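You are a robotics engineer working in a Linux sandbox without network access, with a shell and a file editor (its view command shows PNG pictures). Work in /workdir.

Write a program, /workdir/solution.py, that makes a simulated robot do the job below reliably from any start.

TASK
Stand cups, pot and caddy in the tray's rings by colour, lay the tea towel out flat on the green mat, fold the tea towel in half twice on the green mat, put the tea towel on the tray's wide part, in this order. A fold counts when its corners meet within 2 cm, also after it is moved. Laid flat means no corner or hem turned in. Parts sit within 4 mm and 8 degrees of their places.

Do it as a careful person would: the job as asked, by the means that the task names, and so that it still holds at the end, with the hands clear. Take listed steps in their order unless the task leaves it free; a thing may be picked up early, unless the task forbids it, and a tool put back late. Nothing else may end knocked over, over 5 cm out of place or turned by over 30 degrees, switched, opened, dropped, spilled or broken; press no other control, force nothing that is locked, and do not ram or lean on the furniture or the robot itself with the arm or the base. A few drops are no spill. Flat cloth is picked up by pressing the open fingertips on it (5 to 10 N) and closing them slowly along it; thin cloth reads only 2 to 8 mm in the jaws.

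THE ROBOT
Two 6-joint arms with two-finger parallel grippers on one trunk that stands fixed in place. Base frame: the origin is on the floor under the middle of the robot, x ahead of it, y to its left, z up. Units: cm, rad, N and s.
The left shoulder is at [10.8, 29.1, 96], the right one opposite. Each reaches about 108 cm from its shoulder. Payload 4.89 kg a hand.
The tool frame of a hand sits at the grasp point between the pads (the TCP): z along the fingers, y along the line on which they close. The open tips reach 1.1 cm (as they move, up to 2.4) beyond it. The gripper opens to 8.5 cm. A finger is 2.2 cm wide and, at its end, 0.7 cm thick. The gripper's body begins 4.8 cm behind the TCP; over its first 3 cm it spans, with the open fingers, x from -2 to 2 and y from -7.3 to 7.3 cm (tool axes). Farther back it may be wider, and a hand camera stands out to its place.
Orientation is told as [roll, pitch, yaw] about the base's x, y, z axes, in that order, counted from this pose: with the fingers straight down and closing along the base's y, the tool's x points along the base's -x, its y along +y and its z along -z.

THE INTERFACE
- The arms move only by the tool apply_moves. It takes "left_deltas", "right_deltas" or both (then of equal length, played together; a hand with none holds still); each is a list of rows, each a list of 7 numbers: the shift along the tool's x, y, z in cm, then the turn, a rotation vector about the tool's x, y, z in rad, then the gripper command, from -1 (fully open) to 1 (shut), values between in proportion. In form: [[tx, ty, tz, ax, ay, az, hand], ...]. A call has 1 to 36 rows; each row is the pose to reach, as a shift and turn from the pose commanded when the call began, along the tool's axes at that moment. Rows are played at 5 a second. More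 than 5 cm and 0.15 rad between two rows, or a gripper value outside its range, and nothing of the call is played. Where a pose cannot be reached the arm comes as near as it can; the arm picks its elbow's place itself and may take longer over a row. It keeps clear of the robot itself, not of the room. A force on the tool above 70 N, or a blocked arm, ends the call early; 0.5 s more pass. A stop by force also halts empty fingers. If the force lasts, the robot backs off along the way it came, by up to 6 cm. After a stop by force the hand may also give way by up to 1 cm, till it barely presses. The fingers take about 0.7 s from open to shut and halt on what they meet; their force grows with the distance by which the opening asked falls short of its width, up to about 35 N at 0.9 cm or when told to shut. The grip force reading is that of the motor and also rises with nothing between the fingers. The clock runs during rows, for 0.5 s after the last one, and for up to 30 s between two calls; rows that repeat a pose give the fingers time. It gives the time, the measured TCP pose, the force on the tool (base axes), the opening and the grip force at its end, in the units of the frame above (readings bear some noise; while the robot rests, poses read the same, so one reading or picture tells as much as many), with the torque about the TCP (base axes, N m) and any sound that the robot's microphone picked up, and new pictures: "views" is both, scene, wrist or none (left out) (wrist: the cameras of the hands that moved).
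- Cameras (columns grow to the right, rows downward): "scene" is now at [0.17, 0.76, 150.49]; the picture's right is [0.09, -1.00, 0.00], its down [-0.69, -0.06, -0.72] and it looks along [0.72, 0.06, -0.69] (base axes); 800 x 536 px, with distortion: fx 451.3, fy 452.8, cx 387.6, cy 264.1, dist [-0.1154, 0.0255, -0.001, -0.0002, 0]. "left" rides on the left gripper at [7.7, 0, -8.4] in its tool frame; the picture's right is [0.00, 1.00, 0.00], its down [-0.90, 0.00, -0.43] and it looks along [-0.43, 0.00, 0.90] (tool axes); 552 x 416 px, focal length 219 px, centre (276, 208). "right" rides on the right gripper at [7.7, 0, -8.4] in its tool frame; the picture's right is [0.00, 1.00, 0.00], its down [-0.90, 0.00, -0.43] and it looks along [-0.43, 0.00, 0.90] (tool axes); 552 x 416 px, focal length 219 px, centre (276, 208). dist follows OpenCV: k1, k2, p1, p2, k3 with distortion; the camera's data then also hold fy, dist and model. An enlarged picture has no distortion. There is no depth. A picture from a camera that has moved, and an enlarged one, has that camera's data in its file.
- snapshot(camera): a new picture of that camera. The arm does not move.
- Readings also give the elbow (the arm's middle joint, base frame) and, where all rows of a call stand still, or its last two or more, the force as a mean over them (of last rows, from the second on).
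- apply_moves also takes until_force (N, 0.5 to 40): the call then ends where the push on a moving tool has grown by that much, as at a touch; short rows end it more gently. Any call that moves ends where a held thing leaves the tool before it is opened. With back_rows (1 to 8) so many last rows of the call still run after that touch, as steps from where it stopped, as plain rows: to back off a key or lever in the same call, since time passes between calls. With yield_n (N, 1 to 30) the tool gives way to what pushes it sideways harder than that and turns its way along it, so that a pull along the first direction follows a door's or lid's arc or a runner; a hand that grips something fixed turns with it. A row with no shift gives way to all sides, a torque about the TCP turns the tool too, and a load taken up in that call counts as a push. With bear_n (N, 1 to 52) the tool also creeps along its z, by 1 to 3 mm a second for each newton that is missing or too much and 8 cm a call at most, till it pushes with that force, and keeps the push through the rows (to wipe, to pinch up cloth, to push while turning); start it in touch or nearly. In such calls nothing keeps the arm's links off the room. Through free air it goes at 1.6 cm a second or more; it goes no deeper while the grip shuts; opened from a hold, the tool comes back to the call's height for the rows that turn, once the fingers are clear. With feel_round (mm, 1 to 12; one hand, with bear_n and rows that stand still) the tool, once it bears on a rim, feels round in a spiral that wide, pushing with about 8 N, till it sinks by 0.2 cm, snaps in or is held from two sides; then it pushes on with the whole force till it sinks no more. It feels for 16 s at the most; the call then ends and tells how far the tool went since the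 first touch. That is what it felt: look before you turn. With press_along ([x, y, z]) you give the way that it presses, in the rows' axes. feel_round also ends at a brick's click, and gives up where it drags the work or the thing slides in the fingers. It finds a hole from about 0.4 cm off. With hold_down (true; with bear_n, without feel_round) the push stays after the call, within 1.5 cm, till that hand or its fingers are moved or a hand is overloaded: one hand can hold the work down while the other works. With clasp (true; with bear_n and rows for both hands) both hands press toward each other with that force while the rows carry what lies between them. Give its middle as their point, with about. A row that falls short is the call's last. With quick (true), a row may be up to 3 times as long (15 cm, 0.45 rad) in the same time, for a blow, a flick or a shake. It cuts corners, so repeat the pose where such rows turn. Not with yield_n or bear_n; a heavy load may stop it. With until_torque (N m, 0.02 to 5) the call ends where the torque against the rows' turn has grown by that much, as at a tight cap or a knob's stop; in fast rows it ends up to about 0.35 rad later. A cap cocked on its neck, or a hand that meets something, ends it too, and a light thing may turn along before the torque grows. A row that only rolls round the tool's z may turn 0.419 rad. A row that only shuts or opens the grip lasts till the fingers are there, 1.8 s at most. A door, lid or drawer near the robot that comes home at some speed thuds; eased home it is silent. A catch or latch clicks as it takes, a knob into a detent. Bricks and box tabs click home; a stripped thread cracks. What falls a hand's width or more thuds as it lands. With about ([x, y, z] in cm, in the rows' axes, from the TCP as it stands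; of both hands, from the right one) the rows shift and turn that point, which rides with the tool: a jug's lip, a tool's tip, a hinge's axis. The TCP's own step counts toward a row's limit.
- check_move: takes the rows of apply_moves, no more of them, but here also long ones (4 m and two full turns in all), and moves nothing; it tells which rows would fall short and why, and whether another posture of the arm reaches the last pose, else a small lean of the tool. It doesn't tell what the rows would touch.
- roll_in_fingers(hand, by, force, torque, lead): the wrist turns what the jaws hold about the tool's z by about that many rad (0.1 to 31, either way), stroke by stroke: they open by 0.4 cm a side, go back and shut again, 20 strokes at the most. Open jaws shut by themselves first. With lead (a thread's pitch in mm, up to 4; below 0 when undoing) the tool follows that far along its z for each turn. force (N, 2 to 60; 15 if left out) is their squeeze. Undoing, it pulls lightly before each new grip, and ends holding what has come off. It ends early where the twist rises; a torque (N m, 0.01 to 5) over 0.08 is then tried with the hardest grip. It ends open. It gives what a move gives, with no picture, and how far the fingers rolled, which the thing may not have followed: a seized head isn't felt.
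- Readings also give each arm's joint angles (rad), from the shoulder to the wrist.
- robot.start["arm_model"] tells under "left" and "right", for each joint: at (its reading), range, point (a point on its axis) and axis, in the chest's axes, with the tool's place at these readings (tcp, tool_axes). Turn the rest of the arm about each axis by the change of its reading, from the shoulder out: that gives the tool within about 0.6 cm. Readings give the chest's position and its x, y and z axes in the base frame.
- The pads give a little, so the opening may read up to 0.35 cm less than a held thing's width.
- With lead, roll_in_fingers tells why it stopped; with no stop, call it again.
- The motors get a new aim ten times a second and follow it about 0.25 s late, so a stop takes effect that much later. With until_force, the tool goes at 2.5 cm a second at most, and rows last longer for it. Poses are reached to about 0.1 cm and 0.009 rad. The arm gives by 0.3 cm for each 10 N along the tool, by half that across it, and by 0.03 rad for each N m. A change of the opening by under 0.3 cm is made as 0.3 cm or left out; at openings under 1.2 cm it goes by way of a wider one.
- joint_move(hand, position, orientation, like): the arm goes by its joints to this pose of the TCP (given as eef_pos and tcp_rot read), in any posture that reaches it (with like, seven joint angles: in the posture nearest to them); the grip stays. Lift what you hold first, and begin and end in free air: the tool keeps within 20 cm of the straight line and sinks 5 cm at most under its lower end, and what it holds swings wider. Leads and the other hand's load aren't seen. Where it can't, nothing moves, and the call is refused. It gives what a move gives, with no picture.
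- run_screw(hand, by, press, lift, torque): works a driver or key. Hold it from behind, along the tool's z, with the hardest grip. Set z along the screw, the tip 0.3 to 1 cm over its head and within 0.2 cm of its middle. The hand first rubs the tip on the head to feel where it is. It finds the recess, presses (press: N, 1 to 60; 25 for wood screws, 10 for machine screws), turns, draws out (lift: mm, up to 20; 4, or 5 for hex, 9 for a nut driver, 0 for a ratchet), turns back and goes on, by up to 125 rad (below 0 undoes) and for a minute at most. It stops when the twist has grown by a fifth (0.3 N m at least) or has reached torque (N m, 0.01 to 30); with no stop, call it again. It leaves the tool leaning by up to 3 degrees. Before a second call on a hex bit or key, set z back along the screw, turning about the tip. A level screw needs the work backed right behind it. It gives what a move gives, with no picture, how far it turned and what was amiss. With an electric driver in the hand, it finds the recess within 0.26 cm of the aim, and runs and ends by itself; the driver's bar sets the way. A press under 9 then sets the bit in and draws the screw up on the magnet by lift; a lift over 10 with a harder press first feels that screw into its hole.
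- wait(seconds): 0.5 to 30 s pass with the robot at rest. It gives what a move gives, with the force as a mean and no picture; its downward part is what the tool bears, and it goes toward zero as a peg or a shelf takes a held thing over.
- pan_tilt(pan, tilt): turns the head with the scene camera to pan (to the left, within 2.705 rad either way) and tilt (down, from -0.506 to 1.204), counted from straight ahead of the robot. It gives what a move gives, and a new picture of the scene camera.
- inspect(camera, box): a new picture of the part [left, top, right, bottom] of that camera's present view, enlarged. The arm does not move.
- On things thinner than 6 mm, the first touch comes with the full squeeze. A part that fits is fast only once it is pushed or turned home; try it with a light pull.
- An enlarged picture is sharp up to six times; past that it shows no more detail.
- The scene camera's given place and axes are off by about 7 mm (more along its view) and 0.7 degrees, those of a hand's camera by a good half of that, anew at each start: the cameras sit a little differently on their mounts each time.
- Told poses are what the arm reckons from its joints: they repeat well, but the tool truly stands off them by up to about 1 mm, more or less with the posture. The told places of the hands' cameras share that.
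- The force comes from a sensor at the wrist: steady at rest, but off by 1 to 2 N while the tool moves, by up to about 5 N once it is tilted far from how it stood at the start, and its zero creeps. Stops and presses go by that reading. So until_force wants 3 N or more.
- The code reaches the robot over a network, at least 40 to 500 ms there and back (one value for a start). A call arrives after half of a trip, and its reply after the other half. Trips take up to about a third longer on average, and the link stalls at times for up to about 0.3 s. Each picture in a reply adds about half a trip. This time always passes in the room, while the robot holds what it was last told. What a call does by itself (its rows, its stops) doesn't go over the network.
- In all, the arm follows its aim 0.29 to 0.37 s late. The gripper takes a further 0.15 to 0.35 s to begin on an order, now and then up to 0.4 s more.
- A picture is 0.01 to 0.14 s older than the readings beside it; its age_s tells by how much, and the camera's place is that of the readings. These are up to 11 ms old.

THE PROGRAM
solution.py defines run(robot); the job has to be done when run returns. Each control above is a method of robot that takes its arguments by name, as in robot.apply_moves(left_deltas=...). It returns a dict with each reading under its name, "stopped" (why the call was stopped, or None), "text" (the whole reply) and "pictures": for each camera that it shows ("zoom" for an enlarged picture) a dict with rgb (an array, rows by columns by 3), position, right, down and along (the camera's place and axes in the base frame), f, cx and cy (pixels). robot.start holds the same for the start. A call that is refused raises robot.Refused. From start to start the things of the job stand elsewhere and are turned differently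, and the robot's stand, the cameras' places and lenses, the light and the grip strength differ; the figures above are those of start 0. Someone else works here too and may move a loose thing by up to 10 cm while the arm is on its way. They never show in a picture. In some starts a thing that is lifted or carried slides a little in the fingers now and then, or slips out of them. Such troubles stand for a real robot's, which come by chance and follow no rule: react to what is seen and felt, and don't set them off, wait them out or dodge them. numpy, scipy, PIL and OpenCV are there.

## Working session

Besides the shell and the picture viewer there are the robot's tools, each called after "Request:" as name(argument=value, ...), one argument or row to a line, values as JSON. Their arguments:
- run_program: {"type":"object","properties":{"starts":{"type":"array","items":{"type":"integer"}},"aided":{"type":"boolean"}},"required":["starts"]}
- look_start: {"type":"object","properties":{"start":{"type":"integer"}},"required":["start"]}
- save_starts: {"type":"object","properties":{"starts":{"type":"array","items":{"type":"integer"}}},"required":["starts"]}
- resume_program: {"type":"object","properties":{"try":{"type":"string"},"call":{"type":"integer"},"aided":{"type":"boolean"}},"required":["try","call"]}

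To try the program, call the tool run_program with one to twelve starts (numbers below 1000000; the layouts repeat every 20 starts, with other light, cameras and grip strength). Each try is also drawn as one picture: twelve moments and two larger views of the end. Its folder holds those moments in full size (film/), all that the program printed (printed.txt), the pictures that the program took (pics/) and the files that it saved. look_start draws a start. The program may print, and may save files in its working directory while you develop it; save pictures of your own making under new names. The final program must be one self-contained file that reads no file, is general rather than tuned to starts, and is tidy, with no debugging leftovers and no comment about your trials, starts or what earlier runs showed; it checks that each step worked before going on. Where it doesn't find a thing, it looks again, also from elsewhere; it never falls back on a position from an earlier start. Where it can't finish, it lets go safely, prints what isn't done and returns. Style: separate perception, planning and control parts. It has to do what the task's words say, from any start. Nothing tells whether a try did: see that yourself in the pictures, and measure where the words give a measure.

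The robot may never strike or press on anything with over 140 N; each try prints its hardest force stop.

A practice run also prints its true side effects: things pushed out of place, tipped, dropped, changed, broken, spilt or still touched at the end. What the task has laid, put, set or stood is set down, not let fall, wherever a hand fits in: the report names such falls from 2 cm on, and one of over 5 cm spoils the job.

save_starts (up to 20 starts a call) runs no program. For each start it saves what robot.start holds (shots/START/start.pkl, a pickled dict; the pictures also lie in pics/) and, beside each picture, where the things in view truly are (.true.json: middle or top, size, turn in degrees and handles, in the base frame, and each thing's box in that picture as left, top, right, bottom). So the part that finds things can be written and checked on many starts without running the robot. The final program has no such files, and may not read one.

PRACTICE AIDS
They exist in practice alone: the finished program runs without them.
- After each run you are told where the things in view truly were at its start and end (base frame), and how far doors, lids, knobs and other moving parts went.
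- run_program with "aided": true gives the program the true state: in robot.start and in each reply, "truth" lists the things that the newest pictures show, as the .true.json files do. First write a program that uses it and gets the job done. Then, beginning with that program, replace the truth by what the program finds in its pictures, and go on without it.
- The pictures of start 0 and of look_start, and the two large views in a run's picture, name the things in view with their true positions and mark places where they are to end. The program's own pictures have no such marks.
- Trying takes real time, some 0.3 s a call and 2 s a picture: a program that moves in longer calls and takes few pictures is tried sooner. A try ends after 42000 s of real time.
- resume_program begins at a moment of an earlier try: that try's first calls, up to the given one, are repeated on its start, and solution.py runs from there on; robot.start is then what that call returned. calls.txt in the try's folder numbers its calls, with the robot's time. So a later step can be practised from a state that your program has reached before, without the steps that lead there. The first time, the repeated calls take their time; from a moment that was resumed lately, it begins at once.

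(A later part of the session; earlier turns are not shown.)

```bash
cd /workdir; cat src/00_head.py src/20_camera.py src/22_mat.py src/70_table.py
```

```text
"""Sets a tea tray: cups, pot and caddy go into their rings, then the tea towel is spread on
the green mat, folded in half twice and laid on the tray's wide part.

Parts: geometry, perception, planning, control, and the job's steps. Units are cm, rad and N,
in the robot's base frame.
"""
import contextlib
import functools
import itertools
import math
from dataclasses import dataclass, replace

import cv2
import numpy as np
from scipy import ndimage, optimize
from scipy.spatial.transform import Rotation



# ======================================================================================
# Perception: cameras
# ======================================================================================

FULLY_OPEN = 8.5


class View:
    """One picture with its camera's pose and lens; for a hand camera, the jaws' opening too."""

    def __init__(self, picture, mount=np.zeros(6), white=np.ones(3), opening=None):
        told_axes = np.array([picture["right"], picture["down"], picture["along"]], float).T
        self.axes = told_axes @ turn(mount[3:])
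        self.position = np.array(picture["position"], float) + told_axes @ mount[:3]
        self.focal = np.array([picture["f"], picture.get("fy", picture["f"])], float)
        self.centre = np.array([picture["cx"], picture["cy"]], float) - 0.5
        self.distortion = np.array(picture.get("dist", np.zeros(5)), float)
        self.raw, self.white, self.opening = picture["rgb"], white, opening

    def rgb(self):
        """The picture without the camera's colour cast."""
        return np.float32(self.raw / self.white)

    def project(self, points):
        """Pixels of the points, and whether each is in the picture and clear of the hand."""
        local = (np.asarray(points, float) - self.position) @ self.axes
        flat = local[..., :2] / np.maximum(local[..., 2:], 1e-3)
        x, y = flat[..., 0], flat[..., 1]
        seen = (local[..., 2] > 0) & (x * x + y * y < 2.5)
        if self.opening is not None:
            seen &= ~self.behind_hand(x, y)
        if self.distortion.any():
            k1, k2, p1, p2, k3 = self.distortion
            r2 = np.minimum(x * x + y * y, 2.5)
            radial = 1 + r2 * (k1 + r2 * (k2 + r2 * k3))
            flat = np.stack([x * radial + 2 * p1 * x * y + p2 * (r2 + 2 * x * x),
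                             y * radial + p1 * (r2 + 2 * y * y) + 2 * p2 * x * y], axis=-1)
        pixels = flat * self.focal + self.centre
        seen &= ((pixels >= 0) & (pixels <= np.array(self.raw.shape[1::-1]) - 1)).all(axis=-1)
        return pixels, seen

    def behind_hand(self, x, y):
        """Whether the hand that carries this camera hides these directions of view."""
        gap = 0.087 * self.opening / 2 - 0.05
        outer = gap + 0.2 + 1.2 * np.maximum(y - 0.12, 0) + 2.0 * np.maximum(y - 0.3, 0)
        return (y > 0.68) | ((y > 0.12) & (np.abs(x) > gap) & (np.abs(x) < outer))

    def sample(self, image, points):
        """Values of an image of this view at the points, and which of them are seen."""
        pixels, seen = self.project(points)
        listed = np.float32(pixels).reshape(-1, 2)
        padded = np.resize(listed, (-(-len(listed) // 1024), 1024, 2))
        values = cv2.remap(image, padded, None, cv2.INTER_LINEAR)
        values = values.reshape(-1, *image.shape[2:])[:len(listed)]
        return values.reshape(seen.shape + image.shape[2:]), seen


class TopView:
    """A rectangular piece of a level plane as if seen from straight above."""

    def __init__(self, view, low, high, z, cell):
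        self.low, self.cell = np.asarray(low, float), cell
        shape = np.ceil((np.asarray(high) - self.low) / cell).astype(int)
        self.grid = self.place(np.moveaxis(np.indices(shape), 0, -1))
        self.rgb, self.seen = view.sample(view.rgb, at_height(self.grid, z))

    def place(self, index):
        return self.low + np.asarray(index) * self.cell

    def lookup(self, image, points):
        """Values of an image on this grid at the nearest cells; zero beyond its border."""
        index = np.rint((np.asarray(points)[..., :2] - self.low) / self.cell).astype(int)
        inside = ((index >= 0) & (index < image.shape[:2])).all(axis=-1)
        index = index * inside[..., None]
        return image[index[..., 0], index[..., 1]] * inside


def chroma(rgb):
    """Log ratios green to red and blue to green: colour apart from brightness."""
    logs = np.log(np.maximum(rgb, 0) + 6.0)
    return logs[..., 1] - logs[..., 0], logs[..., 2] - logs[..., 1]


def is_green(rgb):
    over_red, blue_over = chroma(rgb)
    return (over_red > 0.1) & (blue_over < 0.02)


def is_blue(rgb):
    over_red, blue_over = chroma(rgb)
    return (blue_over > 0.2) & (over_red > 0.1)


def is_red(rgb):
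    over_red, blue_over = chroma(rgb)
    return (over_red < -0.55) & (blue_over > -0.45)


def is_white(rgb):
    over_red, blue_over = chroma(rgb)
    return (np.abs(over_red + 0.03) < 0.13) & (np.abs(blue_over + 0.02) < 0.15)


def is_wood(rgb):
    over_red, blue_over = chroma(rgb)
    return (np.abs(over_red + 0.2) < 0.17) & (np.abs(blue_over + 0.42) < 0.28)


def is_brownish(rgb):
    return chroma(rgb)[1] < -0.1


def white_of(colours):
    """A camera's colour cast, from colours of which the brighter ones are truly white."""
    colours = np.float32(colours).reshape(-1, 3)
    unclipped = colours[colours.max(axis=1) < 245]
    colours = unclipped if len(unclipped) > 20 else colours
    bright = colours[colours.min(axis=1) >= np.percentile(colours.min(axis=1), 85)]
    return np.median(bright / np.maximum(bright.mean(axis=1, keepdims=True), 1), axis=0)


def disc(radius):
    size = 2 * int(round(radius)) + 1
    return cv2.getStructuringElement(cv2.MORPH_ELLIPSE, (size, size))


def opened(mask, radius):
    return cv2.morphologyEx(np.uint8(mask), cv2.MORPH_OPEN, disc(radius)) > 0


def closed(mask, radius):
    return cv2.morphologyEx(np.uint8(mask), cv2.MORPH_CLOSE, disc(radius)) > 0


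def heaviest_patch(mask, weight=None):
    """The connected part of a mask with the most cells, or with the most weight."""
    labels, count = ndimage.label(mask)
    if count == 0:
        return mask
    sums = np.bincount(labels.ravel(), (mask if weight is None else weight & mask).ravel())
    return (labels == np.argmax(sums)) & mask


# ======================================================================================
# Perception: the mat, which also serves to calibrate the hand cameras
# ======================================================================================

WORKSPACE = (np.array([30.0, -75.0]), np.array([125.0, 75.0]))
MAT_SIZE = np.array([54.0, 52.0])


def guess_table_height(first, second):
    """The height at which two views agree best about where the green mat lies."""
    def agreement(z):
        tops = [TopView(view, *WORKSPACE, z, 1.0) for view in (first, second)]
        both = tops[0].seen & tops[1].seen
        a, b = (is_green(top.rgb) & both for top in tops)
        return (a & b).sum() / ((a | b).sum() + 100)

    heights = np.arange(55.0, 92.0, 0.5)
    scores = [agreement(z) for z in heights]
    return float(heights[np.argmax(scores)]) if max(scores) > 0.5 else None


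def find_mat(view, z):
    """The mat's outline, or None. `along` is the side that runs to the robot's left."""
    top = TopView(view, *WORKSPACE, z, 0.4)
    patch = heaviest_patch(opened(closed(is_green(top.rgb) & top.seen, 1), 10))
    if patch.sum() * top.cell ** 2 < 1200:
        return None
    rough = Rectangle.around(top.grid[opened(patch, 25) if opened(patch, 25).any() else patch])
    along = max((rough.along, left_of(rough.along)), key=lambda axis: abs(axis[1]))
    axes = np.array([along, left_of(along)]) * np.sign(along[1])
    local = top.grid[patch] @ axes.T
    ends = []
    for axis in (0, 1):
        lanes = np.rint(local[:, 1 - axis]).astype(int)
        labels, names = lanes - lanes.min() + 1, np.unique(lanes - lanes.min() + 1)
        ends.append([np.median(extreme(local[:, axis], labels, names))
                     for extreme in (ndimage.minimum, ndimage.maximum)])
    ends = np.array(ends)
    return Rectangle(ends.mean(axis=1) @ axes, axes[0], *(ends[:, 1] - ends[:, 0] + top.cell))


def mat_border(mat, step=0.7):
    """Points along the mat's four sides, with their outward normals and side numbers."""
    points, normals, sides = [], [], []
    corners = mat.corners()
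    for side, (start, end) in enumerate(zip(corners, np.roll(corners, -1, axis=0))):
        shares = np.arange(2.0, distance(start, end) - 2.0, step) / distance(start, end)
        points += list(start + shares[:, None] * (end - start))
        normals += [-left_of(unit(end - start))] * len(shares)
        sides += [side] * len(shares)
    return np.array(points), np.array(normals), np.array(sides)


def table_white(views, mat, z):
    """A camera's colour cast, from the white table top round the mat."""
    points, normals, _ = mat_border(mat)
    beside = at_height([points + offset * normals for offset in (1.5, 2.2, 3.0, 4.0)], z)
    samples = [view.sample(view.raw, beside) for view in views]
    colours = np.float32(np.concatenate([values[seen] for values, seen in samples]))
    bright = colours.min(axis=1) > 0.6 * np.percentile(np.append(colours.min(axis=1), 115), 90)
    colours = colours[bright & (colours.max(axis=1) < 245)]
    if len(colours) < 30:
        return white_of(views[0].raw)
    return np.median(colours / colours.mean(axis=1, keepdims=True), axis=0)


def table_edge_x(views, mat, z):
    """Where the bright table top ends before the mat, or None; from views from above the table."""
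    offsets, ends = np.arange(0.8, 10.0, 0.05), []
    lanes = np.array([mat.point(along, 1) for along in np.linspace(-0.9, 0.9, 30)])
    lines = lanes[:, None] - offsets[:, None] * AHEAD
    for view in views:
        colours, seen = view.sample(view.rgb, at_height(lines, z))
        darker = (colours[..., 2] < 0.8 * colours[:, :1, 2]) | ~seen
        for line, end, shown in zip(lines, np.argmax(darker, axis=1), seen):
            if end > 0 and shown[end] and view.position[0] > line[end, 0]:
                ends.append(line[end, 0])
    return float(np.median(ends)) if len(ends) > 10 else None


def mat_edge_pixels(view, mat, z, reach):
    """Pixels where a view shows the step from mat to table, with their side numbers."""
    points, normals, sides = mat_border(mat)
    offsets = np.arange(-reach - 0.6, reach + 0.6, 0.05)
    lines = points[:, None] + offsets[:, None] * normals[:, None]
    colours, seen = view.sample(view.rgb, at_height(lines, z))
    rise = ndimage.gaussian_filter1d(colours[..., 0], 2.0, axis=1, order=1)
    peak = np.argmax(rise[:, 12:-12], axis=1) + 12
    rows = np.arange(len(points))
    inner, outer = colours[rows, peak - 12], colours[rows, peak + 12]
    good = (seen.all(axis=1) & is_green(inner) & ~is_green(outer)
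            & (outer[:, 0] > 1.4 * inner[:, 0]))
    near_peak = np.abs(np.arange(len(offsets)) - peak[:, None]) <= 8
    weights = np.maximum(rise - 0.3 * rise[rows, peak, None], 0) * near_peak + 1e-9
    found = points + normals * (weights @ offsets / weights.sum(axis=1))[:, None]
    return view.project(at_height(found[good], z))[0], sides[good]


def calibrate_mount(pictures, white, opening, mat, z):
    """How a camera truly sits, from its pictures of the mat's edges.

    Returns its shift and turn, the mat's outline (refined if there are several pictures), and
    the typical misfit in pixels. How far blur shifts the edges is fitted along with them.
    """
    doubt = 2.0 if len(pictures) > 1 else 1e-3
    spread = np.array([0.5] * 3 + [0.008] * 3 + [0.2, doubt, doubt, 0.02 * doubt])

    def outline_after(change):
        return Rectangle(mat.centre + change[7:9], heading(angle_of(mat.along) + change[9]),
                         *MAT_SIZE)

    def misfits(change, edges):
        corners, parts = at_height(outline_after(change).corners(), z), []
        for picture, (pixels, sides) in zip(pictures, edges):
            view = View(picture, change[:6])
            lines = np.cross(corners - view.position, np.roll(corners, -1, 0) - view.position)
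            lines = lines @ view.axes
            lines /= np.linalg.norm(lines[:, :2], axis=1, keepdims=True)
            parts.append((at_height(pixels - view.centre, view.focal[0]) * lines[sides]).sum(axis=1))
        return np.concatenate(parts) - change[6]

    change = np.zeros(len(spread))
    for reach, scale in ((4.0, 2.0), (1.5, 0.7), (0.5, 0.3)):
        edges = [mat_edge_pixels(View(picture, change[:6], white, opening), outline_after(change),
                                 z, reach) for picture in pictures]
        change = optimize.least_squares(lambda c: np.r_[misfits(c, edges), 0.3 * c / spread],
                                        change, loss="soft_l1", f_scale=scale, x_scale=spread).x
    rest = np.abs(misfits(change, edges))
    return change[:6], outline_after(change), np.median(rest) if len(rest) > 80 else math.inf


# ======================================================================================
# The job: getting to know the table
# ======================================================================================

@dataclass
class Table:
    z: float
    mat: Rectangle
    edge_x: float = None

    @property
    def clear_z(self):
        """The height at which a hand passes over everything on the table."""
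        return self.z + 13.0

    @property
    def near_x(self):
        return self.mat.centre[0] - self.mat.width / 2

    @property
    def farthest_x(self):
        """How far ahead a raised hand may go: the window sill juts out over the table's back."""
        return self.mat.centre[0] + self.mat.width / 2 - 3.0

    @property
    def left_y(self):
        return self.mat.centre[1] + self.mat.length / 2

    @property
    def tray_side(self):
        """The corners of the region that holds the tray, the things and the heaped towel."""
        return self.mat.centre + (-32.0, 0.0), self.mat.centre + (32.0, 75.0)

    @property
    def other_side(self):
        return self.mat.centre + (-34.0, -50.0), self.mat.centre + (34.0, 0.0)


def locate_mat(rig, variant):
    """The table with its rough height, and the head's view of it."""
    place = ((60.0, -15.0), (68.0, -35.0), (62.0, 0.0))[variant % 3]
    rig.move({"left": [PARKED["left"]], "right": [Pose(at_height(place, 108.0))]})
    from_hand = rig.look("right")
    rig.park(HANDS)
    if variant:
        rig.turn_head(0.15 * (-1) ** variant, 0.8)
    from_head = rig.look("scene")
    z = guess_table_height(from_head, from_hand)
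    mat = z and find_mat(from_head, z)
    if not mat:
        raise Trouble("the green mat was not found")
    return Table(z, mat), from_head


def touch_table(rig, table):
    """The table's exact height, felt with the fingertips on the mat."""
    def tip_at(z):
        return Pose.placing(tip_reach(3.0) * UP, at_height(table.mat.point(-0.3, 0.4), z), 0.0, (0, 0))

    rig.preset(["right"], 3.0)
    rig.go("right", tip_at(max(table.z + 15, rig.tip("right")[2] - 15)))
    if not rig.go_until_touch("right", tip_at(table.z - 10), pace=0.45):
        raise Trouble("the table was not felt under the mat")
    z = rig.tip("right")[2]
    rig.rise(["right"], z + 15)
    return z


def calibrate_cameras(rig, table, variant):
    """Finds each camera's colour cast and true mounting, and with them the exact table."""
    targets = {"right": table.mat.point(-0.4, 0.45), "left": table.mat.point(0.75, 0.4)}
    pictures = {hand: [] for hand in targets}
    rig.preset(HANDS, FULLY_OPEN)
    for standoff, yaw, tilt in ((36, 1.1, -0.15), (30, 0.4, 0.4), (44, 0.0, 0.0), (38, -1.1, -0.1)):
        rig.move({hand: [rig.arms[hand].viewpoint(at_height(target, table.z), standoff + 2 * variant,
                                                  yaw, tilt)] for hand, target in targets.items()})
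        for hand in targets:
            pictures[hand].append(rig.picture(hand))
    rig.park(HANDS)
    pictures["scene"] = [rig.picture("scene", at_height(table.mat.corners(3.0), table.z))]
    mat = table.mat
    for camera, shots in pictures.items():
        opening = FULLY_OPEN if camera in HANDS else None
        white = table_white([View(shot, opening=opening) for shot in shots], mat, table.z)
        mount, mat, misfit = calibrate_mount(shots, white, opening, mat, table.z)
        if misfit > 1.0:
            raise Trouble(f"the {camera} camera does not show the mat's edges clearly")
        rig.whites[camera], rig.mounts[camera] = white, mount
    edge_x = table_edge_x([rig.view("right", shot) for shot in pictures["right"]], mat, table.z)
    if edge_x is None:
        raise Trouble("the table's near edge was not found")
    return Table(table.z, mat, edge_x)


def measure_table(rig):
    """Finds the table and the mat and calibrates the cameras; from other places if need be."""
    for variant in range(4):
        try:
            table, view = locate_mat(rig, variant)
            table.z = touch_table(rig, table)
            table.mat = find_mat(view, table.z) or table.mat
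            return calibrate_cameras(rig, table, variant)
        except Trouble as trouble:
            print(f"Looking again: {trouble}.")
            rig.rise(HANDS, PARKED["right"].position[2])
    raise Trouble("the table and the mat could not be measured")
```

```bash
cd /workdir; cat src/24_outlines.py src/26_things.py
```

```text
# ======================================================================================
# Perception: matching the outlines of known shapes to a picture's edges
# ======================================================================================

class Edges:
    """The colour edges of a view, blurred to about `grain` cm at the distance of `near`."""

    def __init__(self, view, near, grain):
        self.view = view
        self.pixels_per_cm = view.focal[0] / distance(view.position, near)
        blur = max(0.8, grain * self.pixels_per_cm)
        smooth = cv2.GaussianBlur(np.log(view.rgb + 25.0), (0, 0), max(0.8, blur / 2))
        dx, dy = (cv2.Sobel(smooth, cv2.CV_32F, *order) for order in ((1, 0), (0, 1)))
        tensor = np.dstack([(dx * dx + dy * dy).sum(axis=2), (dx * dx - dy * dy).sum(axis=2),
                            2 * (dx * dy).sum(axis=2)])
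        self.tensor = cv2.GaussianBlur(tensor, (0, 0), blur / 2)
        noise = 1.5 * np.median(self.tensor[..., 0]) + 1e-4
        self.direction = np.float32(self.tensor[..., 1:] / (self.tensor[..., :1] + noise))

    def normals(self, points, tangents):
        step = self.view.project(points + 0.05 * tangents)[0] - self.view.project(points)[0]
        step /= np.maximum(np.linalg.norm(step, axis=-1, keepdims=True), 1e-9)
        return np.stack([-step[..., 1], step[..., 0]], axis=-1)

    @staticmethod
    def doubled(normals):
        x, y = normals[..., 0], normals[..., 1]
        return np.stack([x * x - y * y, 2 * x * y], axis=-1)

    def agreement(self, points, tangents, shifts):
        """For each shift of an outline: summed edge agreement, and how many points are seen."""
        wanted = self.doubled(self.normals(points, tangents))
        found, seen = self.view.sample(self.direction, points + shifts[:, None])
        return ((found * wanted).sum(axis=-1) * seen).sum(axis=-1), seen.sum(axis=-1)

    def nearest(self, points, tangents, reach):
        """The strongest edge within reach across each outline point: pixel, normal, weight."""
        pixels, seen = self.view.project(points)
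        normals = self.normals(points, tangents)
        offsets = np.linspace(-1, 1, 25) * max(reach * self.pixels_per_cm, 1.5)
        lines = np.float32(pixels[:, None] + offsets[:, None] * normals[:, None])
        wanted = self.doubled(normals)[:, None]
        across = (cv2.remap(self.tensor, lines, None, cv2.INTER_CUBIC)[..., 1:] * wanted).sum(-1)
        aligned = (cv2.remap(self.direction, lines, None, cv2.INTER_LINEAR) * wanted).sum(-1)
        peaks = (across >= np.roll(across, 1, axis=1)) & (across >= np.roll(across, -1, axis=1))
        peaks[:, [0, -1]] = False
        merit = peaks * np.maximum(across, 0) ** 0.25 * (1.2 - (offsets / offsets[-1]) ** 2)
        rows, best = np.arange(len(points)), np.argmax(merit, axis=1)
        weights = np.maximum(aligned[rows, best], 0) * peaks[rows, best] * seen
        return lines[rows, best], normals, weights


def best_agreement(edge_maps, outline_in, shifts):
    """Mean agreement (-1 to 1) of an outline over several views, for each shift."""
    total, count = np.zeros(len(shifts)), np.zeros(len(shifts))
    for edges in edge_maps:
        points, tangents = outline_in(edges.view)
        if len(points):
            agreement, seen = edges.agreement(points, tangents, shifts)
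            total += agreement / len(points)
            count += seen / len(points)
    return total / np.maximum(count, 0.6 * len(edge_maps))


def fit_outline(edge_maps, outline_in, moved, pose, reaches):
    """Refines a pose. outline_in(view, pose) gives the outline's points and tangents there,
    and moved(points, pose, change) the same points after a small change of the pose."""
    pose = np.array(pose, float)
    for reach in reaches:
        matches = []
        for edges in edge_maps:
            points, tangents = outline_in(edges.view, pose)
            if len(points):
                matches.append((edges, points, *edges.nearest(points, tangents, reach)))

        def misfits(change):
            parts = [weights / edges.pixels_per_cm * (normals * (
                edges.view.project(moved(points, pose, change))[0] - pixels)).sum(axis=1)
                for edges, points, pixels, normals, weights in matches]
            return np.concatenate(parts + [0.02 * change])

        pose = pose + optimize.least_squares(misfits, np.zeros(len(pose)), loss="cauchy",
                                             f_scale=reach / 4).x
    return pose


def square_to(axis):
    """Two directions that are square to an axis and to each other."""
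    first = unit(np.cross(axis, np.eye(3)[np.argmin(np.abs(axis))]))
    return np.array([first, np.cross(axis, first)])


def circles(foot, axis, rounds, count):
    """Points and tangents of circles round an axis, each given by its height and radius."""
    angles = np.arange(count) * 2 * math.pi / count
    outward = np.stack([np.cos(angles), np.sin(angles)], axis=1) @ square_to(axis)
    points = [foot + height * axis + radius * outward for height, radius in rounds]
    return np.reshape(points, (-1, 3)), np.tile(np.cross(axis, outward), (len(rounds), 1))


def silhouette(view, cloud, count):
    """Points and tangents along the outer outline of a convex cloud of points."""
    local = (cloud - view.position) @ view.axes
    if local[:, 2].min() < 1:
        return np.zeros((0, 3)), np.zeros((0, 3))
    flat = np.float32(1000 * local[:, :2] / local[:, 2:])
    order = cv2.convexHull(flat, returnPoints=False)[:, 0]
    order = np.append(order, order[0])
    travelled = np.r_[0, np.cumsum(np.linalg.norm(np.diff(flat[order], axis=0), axis=1))]
    stations = (np.arange(count) + 0.5) * travelled[-1] / count
    piece = np.searchsorted(travelled, stations) - 1
    share = (stations - travelled[piece]) / np.diff(travelled)[piece]
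    steps = np.diff(cloud[order], axis=0)[piece]
    return (cloud[order[piece]] + share[:, None] * steps,
            steps / np.linalg.norm(steps, axis=1, keepdims=True))


def joined(outlines):
    return tuple(np.concatenate(part) for part in zip(*outlines))


def directions(count):
    """Directions that are evenly spread over all of space."""
    heights, angles = 1 - (2 * np.arange(count) + 1) / count, np.arange(count) * math.pi * (3 - 5 ** 0.5)
    return at_height(np.sqrt(1 - heights ** 2)[:, None] * heading(angles).T, heights)


def square_of_shifts(reach, step, heights=(0.0,)):
    line = np.arange(-reach, reach + step / 2, step)
    return np.array(list(itertools.product(line, line, heights)))


# ======================================================================================
# Perception: cups, pot, caddy and tray
# ======================================================================================

@dataclass(frozen=True)
class Kind:
    """A round thing: its body's profile, the circles seen on its top and the bands round its
    flank, all as (height, radius)."""
    name: str
    count: int
    has_colour: object
    height: float
    profile: tuple
    tops: tuple
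    bands: tuple = ()

    @property
    def radius(self):
        return max(radius for _, radius in self.profile)


CUP = Kind("cup", 2, is_green, 5.2, ((0, 2.05), (0.6, 2.22), (2, 2.65), (3.5, 2.76), (5.13, 2.8)),
           ((5.13, 2.8), (5.13, 2.48)))
POT = Kind("pot", 1, is_white, 5.7,
           ((0, 2.33), (0.8, 2.55), (1.7, 2.68), (2.6, 2.72), (4.24, 2.62), (4.7, 1.6), (4.95, 0.5)),
           ((4.24, 2.62), (5.45, 0.61)), ((3.93, 2.58),))
CADDY = Kind("caddy", 1, is_red, 5.7, ((0, 2.33), (4.9, 2.45), (5.68, 2.45)),
             ((5.68, 2.45),), ((4.25, 2.45),))
KINDS = (CUP, POT, CADDY)


@dataclass(eq=False)
class Thing:
    """Its axis points from foot to top; the score (up to 1) tells how well it fits the pictures."""
    kind: Kind
    foot: np.ndarray
    axis: np.ndarray
    score: float = 0.0

    @classmethod
    def around(cls, kind, middle, axis):
        return cls(kind, middle - kind.height / 2 * axis, axis)

    @property
    def middle(self):
        return self.foot + self.kind.height / 2 * self.axis

    @property
    def body(self):
        """A cloud of points on its flank."""
        return circles(self.foot, self.axis, self.kind.profile, 48)[0]

    @property
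    def top_z(self):
        return max(self.body[:, 2].max(), self.foot[2] + self.kind.height * self.axis[2])

    @property
    def tilt(self):
        return math.acos(np.clip(self.axis[2], -1.0, 1.0))

    def overlaps(self, others):
        return any(distance(self.middle[:2], other.middle[:2]) < 4.2 for other in others)

    def lifted_to(self, z):
        """The thing with its lowest point at height z."""
        return self.moved((z - self.body[:, 2].min()) * UP)

    def moved(self, shift, rotation_vector=np.zeros(3)):
        """The thing after a shift and a turn about its middle."""
        return Thing.around(self.kind, self.middle + shift, turn(rotation_vector) @ self.axis)

    def outline(self, view):
        """Points and tangents of the edges that a camera sees on it."""
        kind, camera_height = self.kind, (view.position - self.foot) @ self.axis
        parts = [silhouette(view, self.body, 40)]
        ends = kind.tops if camera_height > kind.height else kind.profile[:1] if camera_height < 0 else ()
        parts += [circles(self.foot, self.axis, [end], round(8 * end[1]) + 4) for end in ends]
        points, tangents = circles(self.foot, self.axis, kind.bands, 32)
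        facing = np.cross(tangents, self.axis) @ unit(view.position - self.middle) > 0.6
        return joined(parts + [(points[facing], tangents[facing])])


@dataclass
class Tray:
    """The tray; `yaw` points from its rings to its wide part."""
    centre: np.ndarray
    yaw: float
    table_z: float

    HALF, WALL, HEIGHT, FLOOR = 14.2, 0.6, 1.95, 0.6
    RING_ROW, RING_PITCH, RING_HEIGHT, RING_RADII = 10.16, 6.8, 1.32, (2.51, 2.96)
    DIVIDER = (6.17, 6.67)

    @property
    def floor_z(self):
        return self.table_z + self.FLOOR

    @property
    def footprint(self):
        return Rectangle(self.centre, heading(self.yaw), 2 * self.HALF, 2 * self.HALF)

    @property
    def wide_part(self):
        inner, divider = self.HALF - self.WALL, self.DIVIDER[0]
        return Rectangle(self.centre + (inner - divider) / 2 * heading(self.yaw),
                         left_of(heading(self.yaw)), 2 * inner, inner + divider)

    def seat(self, ring):
        """The middle of a ring's floor."""
        ahead = heading(self.yaw)
        return at_height(self.centre - self.RING_ROW * ahead
                         + (ring - 1.5) * self.RING_PITCH * left_of(ahead), self.floor_z)

    def room_to_walls(self, points):
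        """How far points are from the walls and the row of rings, seen from above."""
        return np.maximum(-self.footprint.margin(points), self.wide_part.margin(points))

    def ground_at(self, xy):
        return self.floor_z if self.footprint.margin(xy) > 0 else self.table_z

    def outline(self, fine=True):
        """The top edges of rings and walls, or only their middle lines."""
        def edges_of(pair):
            return pair if fine else [np.mean(pair)]

        ahead = at_height(heading(self.yaw), 0.0)
        aside = np.cross(UP, ahead)
        top = at_height(self.centre, self.table_z + self.HEIGHT)
        rounds = [(self.RING_HEIGHT - self.FLOOR, radius) for radius in edges_of(self.RING_RADII)]
        parts = [circles(self.seat(ring), UP, rounds, 24) for ring in range(4)]
        walls = [(sign * offset * out, run) for out, run in ((ahead, aside), (aside, ahead))
                 for sign in (-1, 1) for offset in edges_of((self.HALF - self.WALL, self.HALF))]
        walls += [(-offset * ahead, aside) for offset in edges_of(self.DIVIDER)]
        stations = np.linspace(-12, 12, 14)[:, None]
        parts += [(top + middle + stations * run, np.tile(run, (14, 1))) for middle, run in walls]
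        return joined(parts)


def hidden_by(view, points, things):
    """Which points lie behind any of the things, as a camera sees them."""
    hidden = np.zeros(len(points), bool)
    for thing in things:
        for centre in thing.foot + np.arange(0.0, thing.kind.height + 0.6)[:, None] * thing.axis:
            share = (centre[2] - points[:, 2]) / (view.position[2] - points[:, 2])
            crossing = points + share[:, None] * (view.position - points)
            near = np.linalg.norm(crossing - centre, axis=1) < thing.kind.radius + 0.3
            hidden |= near & (share > 0)
    return hidden


def refine_tray(views, tray, things=(), reach=0.8):
    """The tray's exact pose near a guess, and how well it fits (0 to 1)."""
    def posed(pose):
        return Tray(pose[:2], pose[2] / 10, tray.table_z)

    def outline_in(view, pose):
        points, tangents = posed(pose).outline()
        shown = ~hidden_by(view, points, things) & view.project(points)[1]
        return points[shown], tangents[shown]

    def moved(points, pose, change):
        pivot = at_height(pose[:2], 0.0)
        return (points - pivot) @ turn(change[2] / 10 * UP).T + pivot + at_height(change, 0.0)

    def best_near(edge_maps, pose, span, step):
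        shifts, options = square_of_shifts(span, step), []
        for twist in np.arange(-span, span + step / 2, step):
            scores = best_agreement(edge_maps, lambda view: outline_in(view, pose + twist * UP),
                                    shifts)
            options.append((scores.max(), pose + shifts[np.argmax(scores)] + twist * UP))
        return max(options, key=lambda option: option[0])

    edge_maps = [Edges(view, at_height(tray.centre, tray.table_z), 0.05) for view in views]
    pose = best_near(edge_maps, np.r_[tray.centre, 10 * tray.yaw], reach, 0.1)[1]
    pose = fit_outline(edge_maps, outline_in, moved, pose, (0.18, 0.12))
    return posed(pose), best_near(edge_maps, pose, 0.0, 1.0)[0]


def find_tray(views, low, high, z):
    """The tray within a region, or None."""
    tops = [TopView(view, low, high, z + 1.2, 0.5) for view in views]
    wood = np.mean([np.float32(is_wood(top.rgb) & top.seen) for top in tops], axis=0)
    inside, around = disc(27), disc(42) - np.pad(disc(36), 6)
    density = (cv2.filter2D(wood, -1, inside / inside.sum(), borderType=cv2.BORDER_CONSTANT)
               - cv2.filter2D(wood, -1, around / around.sum(), borderType=cv2.BORDER_CONSTANT) / 2)
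    centre = tops[0].place(np.unravel_index(np.argmax(density), density.shape))
    edge_maps = [Edges(view, at_height(centre, z), 0.4) for view in views]
    shifts, options = square_of_shifts(6.0, 0.5), []
    for yaw in np.radians(np.arange(0, 360, 3)):
        outline = Tray(centre, yaw, z).outline(fine=False)
        scores = best_agreement(edge_maps, lambda view: outline, shifts)
        options.append((scores.max(), Tray(centre + shifts[np.argmax(scores), :2], yaw, z)))
    tray, fit = refine_tray(views, max(options, key=lambda option: option[0])[1])
    return tray if fit > 0.35 else None


def ring_kinds(views, tray):
    """The kind of thing whose colour each ring's floor has; None if they don't make the set."""
    votes = np.zeros((4, len(KINDS)))
    for view, ring in itertools.product(views, range(4)):
        colours, seen = view.sample(view.rgb, tray.seat(ring) + square_of_shifts(1.0, 0.5))
        votes[ring] += [(kind.has_colour(colours) & seen).sum() for kind in KINDS]
    kinds = [KINDS[index] for index in np.argmax(votes, axis=1)]
    return kinds if all(kinds.count(kind) == kind.count for kind in KINDS) else None


def colour_share(views, thing, shifts=np.zeros((1, 3))):
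    """How much of a thing's flank has its kind's colour in the views, for each shift of it."""
    matching, shown = np.zeros(len(shifts)), np.zeros(len(shifts))
    for view in views:
        aside = unit(np.cross(thing.axis, view.position - thing.middle))
        spots = np.array([thing.foot + 1.6 * np.cross(aside, thing.axis) + step * aside + z * thing.axis
                          for step in (-1.2, 0.0, 1.2) for z in (2.0, 3.3)])
        colours, seen = view.sample(view.rgb, spots[:, None] + shifts)
        matching += (thing.kind.has_colour(colours) & seen).sum(axis=0)
        shown += seen.sum(axis=0)
    return matching / np.maximum(shown, 6)


def colour_fill(views, thing):
    """How much of the inside of a thing's outline has its kind's colour in the views."""
    matching, shown = 0, 0
    for view in views:
        rim = silhouette(view, thing.body, 24)[0]
        colours, seen = view.sample(view.rgb, np.vstack([thing.middle, 0.85 * rim + 0.15 * thing.middle]))
        matching, shown = matching + (thing.kind.has_colour(colours) & seen).sum(), shown + seen.sum()
    return matching / max(shown, 24)


def best_shifted(edge_maps, thing, shifts):
    """The thing at that of the shifts at which it fits best."""
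    scores = best_agreement(edge_maps, thing.outline, shifts)
    return replace(thing.moved(shifts[np.argmax(scores)]), score=float(scores.max()))


def by_score(things):
    return sorted(things, key=lambda thing: -thing.score)


def fit_thing(edge_maps, thing, freedoms, reaches):
    """Fits a thing to the edges by motions that combine the freedoms (rows of shift and turn)."""
    def posed(amounts):
        return thing.moved(*np.split(amounts @ freedoms, 2))

    def moved(points, amounts, change):
        middle, (shift, rotation) = posed(amounts).middle, np.split(change @ freedoms, 2)
        return middle + shift + (points - middle) @ turn(rotation).T

    amounts = fit_outline(edge_maps, lambda view, amounts: posed(amounts).outline(view), moved,
                          np.zeros(len(freedoms)), reaches)
    return best_shifted(edge_maps, posed(amounts), np.zeros((1, 3)))


def refine_place(views, thing, reach):
    """A thing's exact place near a guess that has its height and its axis right."""
    edge_maps = [Edges(view, thing.foot, 0.06) for view in views]
    return fit_thing(edge_maps, best_shifted(edge_maps, thing, square_of_shifts(reach, 0.1)),
                     np.eye(6)[:2], (0.2, 0.12))


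def refine_pose(edge_maps, thing):
    """A thing's exact place and axis near a guess."""
    return fit_thing(edge_maps, thing, np.diag([1, 1, 1, 0.3, 0.3, 0.3]), (0.3, 0.2, 0.12))


def find_pose(views, rough, tray):
    """The exact pose, whichever way up, of a thing whose middle is roughly known.

    Its score is lowered if its colour doesn't fill its outline or if it can't be resting there.
    """
    def judged(thing):
        clearance = thing.body[:, 2].min() - tray.ground_at(thing.middle)
        belief = min(colour_fill(views, thing) / 0.75, 1.0) * (-0.8 < clearance < 3.5)
        return replace(thing, score=thing.score * belief)

    coarse, fine = ([Edges(view, rough.middle, grain) for view in views] for grain in (0.18, 0.06))
    shifts = square_of_shifts(1.2, 0.4, (-0.8, -0.4, 0.0, 0.4, 0.8))
    guesses = by_score(best_shifted(coarse, Thing.around(rough.kind, rough.middle, axis), shifts)
                       for axis in directions(200))[:5]
    guesses += [best_shifted(coarse, Thing.around(rough.kind, guess.middle, -guess.axis), shifts)
                for guess in guesses[:2]]
    return judged(settled(views, by_score(judged(refine_pose(fine, guess)) for guess in guesses)[0], tray))


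def refine_held(view, meant, closing):
    """The exact pose of a thing in the jaws. It may have slid down, and swung about their line;
    the farther, the plainer that has to show."""
    def best_of(edge_maps, guesses, ways, *steps):
        shifts = np.array(list(itertools.product(*steps))) @ ways
        return by_score(best_shifted(edge_maps, guess, shifts) for guess in guesses)

    def belief(thing):
        return (thing.score - 0.07 * distance(thing.middle, meant.middle)
                - 0.25 * distance(thing.axis, meant.axis) - 0.08 * (thing in swung))

    coarse, fine = ([Edges(view, meant.foot, grain)] for grain in (0.12, 0.06))
    ways = np.array([closing, UP, np.cross(closing, UP)])
    freedoms = np.block([[ways, np.zeros((3, 3))], [np.zeros(3), 0.3 * closing]])
    slid = [best_of(fine, [meant], ways[:2], np.arange(-0.4, 0.41, 0.1), np.arange(low, 0.61, 0.1))[0]
            for low in (-0.4, -2.6)]
    swung = best_of(coarse, [meant.moved(0.0, swing * closing) for swing in np.arange(-1.0, 1.01, 0.1)],
                    ways[1:], np.arange(-3.6, 0.61, 0.2), np.arange(-2.0, 2.01, 0.2))
    swung = [fit_thing(fine, guess, freedoms, (0.2, 0.12)) for guess in swung[:3] + slid[:1]]
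    return max([fit_thing(fine, guess, freedoms[:2], (0.2, 0.12)) for guess in slid] + swung, key=belief)


def search_poses(views, models, shifts, region, tray):
    """Rough poses in a region at which any of the models fits, the likeliest first.

    The models rest at the origin; they are tried at the shifts round the points of a grid.
    """
    (low, high), block, found = region, np.ptp(shifts[:, 0]), []
    edge_maps = [Edges(view, at_height((low + high) / 2, tray.table_z), 0.22) for view in views]
    for xy in itertools.product(*(np.arange(a + block / 2, b, block) for a, b in zip(low, high))):
        for model in models:
            thing = model.moved(at_height(xy, tray.ground_at(xy)))
            likely = shifts[colour_share(views, thing, shifts) > 0.45]
            if len(likely):
                found.append(best_shifted(edge_maps, thing, likely))
    return apart(found)[:models[0].kind.count + 4]


def apart(things):
    """The things by falling score, without those that overlap a better one."""
    kept = []
    for thing in by_score(things):
        if not thing.overlaps(kept):
            kept.append(thing)
    return kept


def settled(views, thing, tray):
    """The thing exactly upright on the ground, unless the views plainly show that it leans."""
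    foot = at_height(thing.middle, tray.ground_at(thing.middle))
    upright = refine_place(views, Thing(thing.kind, foot, UP), 0.8)
    leans = thing.tilt > 0.13 and thing.score > upright.score + 0.05 + 0.06 * min(thing.tilt, 1.2)
    return thing if leans else upright


def fit_leaning(views, upright):
    """The best fit for a thing that seems upright if it were leaning, as it does on a rim."""
    edge_maps = [Edges(view, upright.middle, 0.06) for view in views]
    leans = [tilt * at_height(heading(step * math.pi / 5), 0.0) for tilt in (0.2, 0.33) for step in range(10)]
    guesses = by_score(best_shifted(edge_maps, upright.moved(0.0, lean), square_of_shifts(0.8, 0.1, (0.2, 0.4, 0.6)))
                       for lean in leans)
    return by_score(refine_pose(edge_maps, guess) for guess in guesses[:2])[0]


def find_standing(views, region, tray):
    """The cups, pot and caddy that are plainly seen standing in a region."""
    roughs = [rough for kind in KINDS for rough in search_poses(
        views, [Thing(kind, np.zeros(3), UP)], square_of_shifts(2.4, 0.3), region, tray)]
    found = apart(refine_place(views, rough, 0.8) for rough in roughs)
    found = [settled(views, fit_leaning(views, thing), tray) for thing in found if thing.score > 0.45]
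    found = [thing for thing in by_score(found) if thing.score > 0.52 and thing.tilt < 0.3]
    return [thing for kind in KINDS
            for thing in [other for other in found if other.kind is kind][:kind.count]]


def find_likely(views, kind, region, tray, known):
    """Poses, whichever way up, in which a missing thing may be; the likeliest first."""
    models = [Thing.around(kind, kind.radius * UP, axis) for axis in (UP, *directions(36)[2:18])]
    roughs = search_poses(views, models, square_of_shifts(3.2, 0.4, (0.0, 0.8)), region, tray)
    found = [find_pose(views, rough, tray) for rough in roughs if not rough.overlaps(known)]
    return [thing for thing in apart(found) if thing.score > 0.3 and not thing.overlaps(known)]
```

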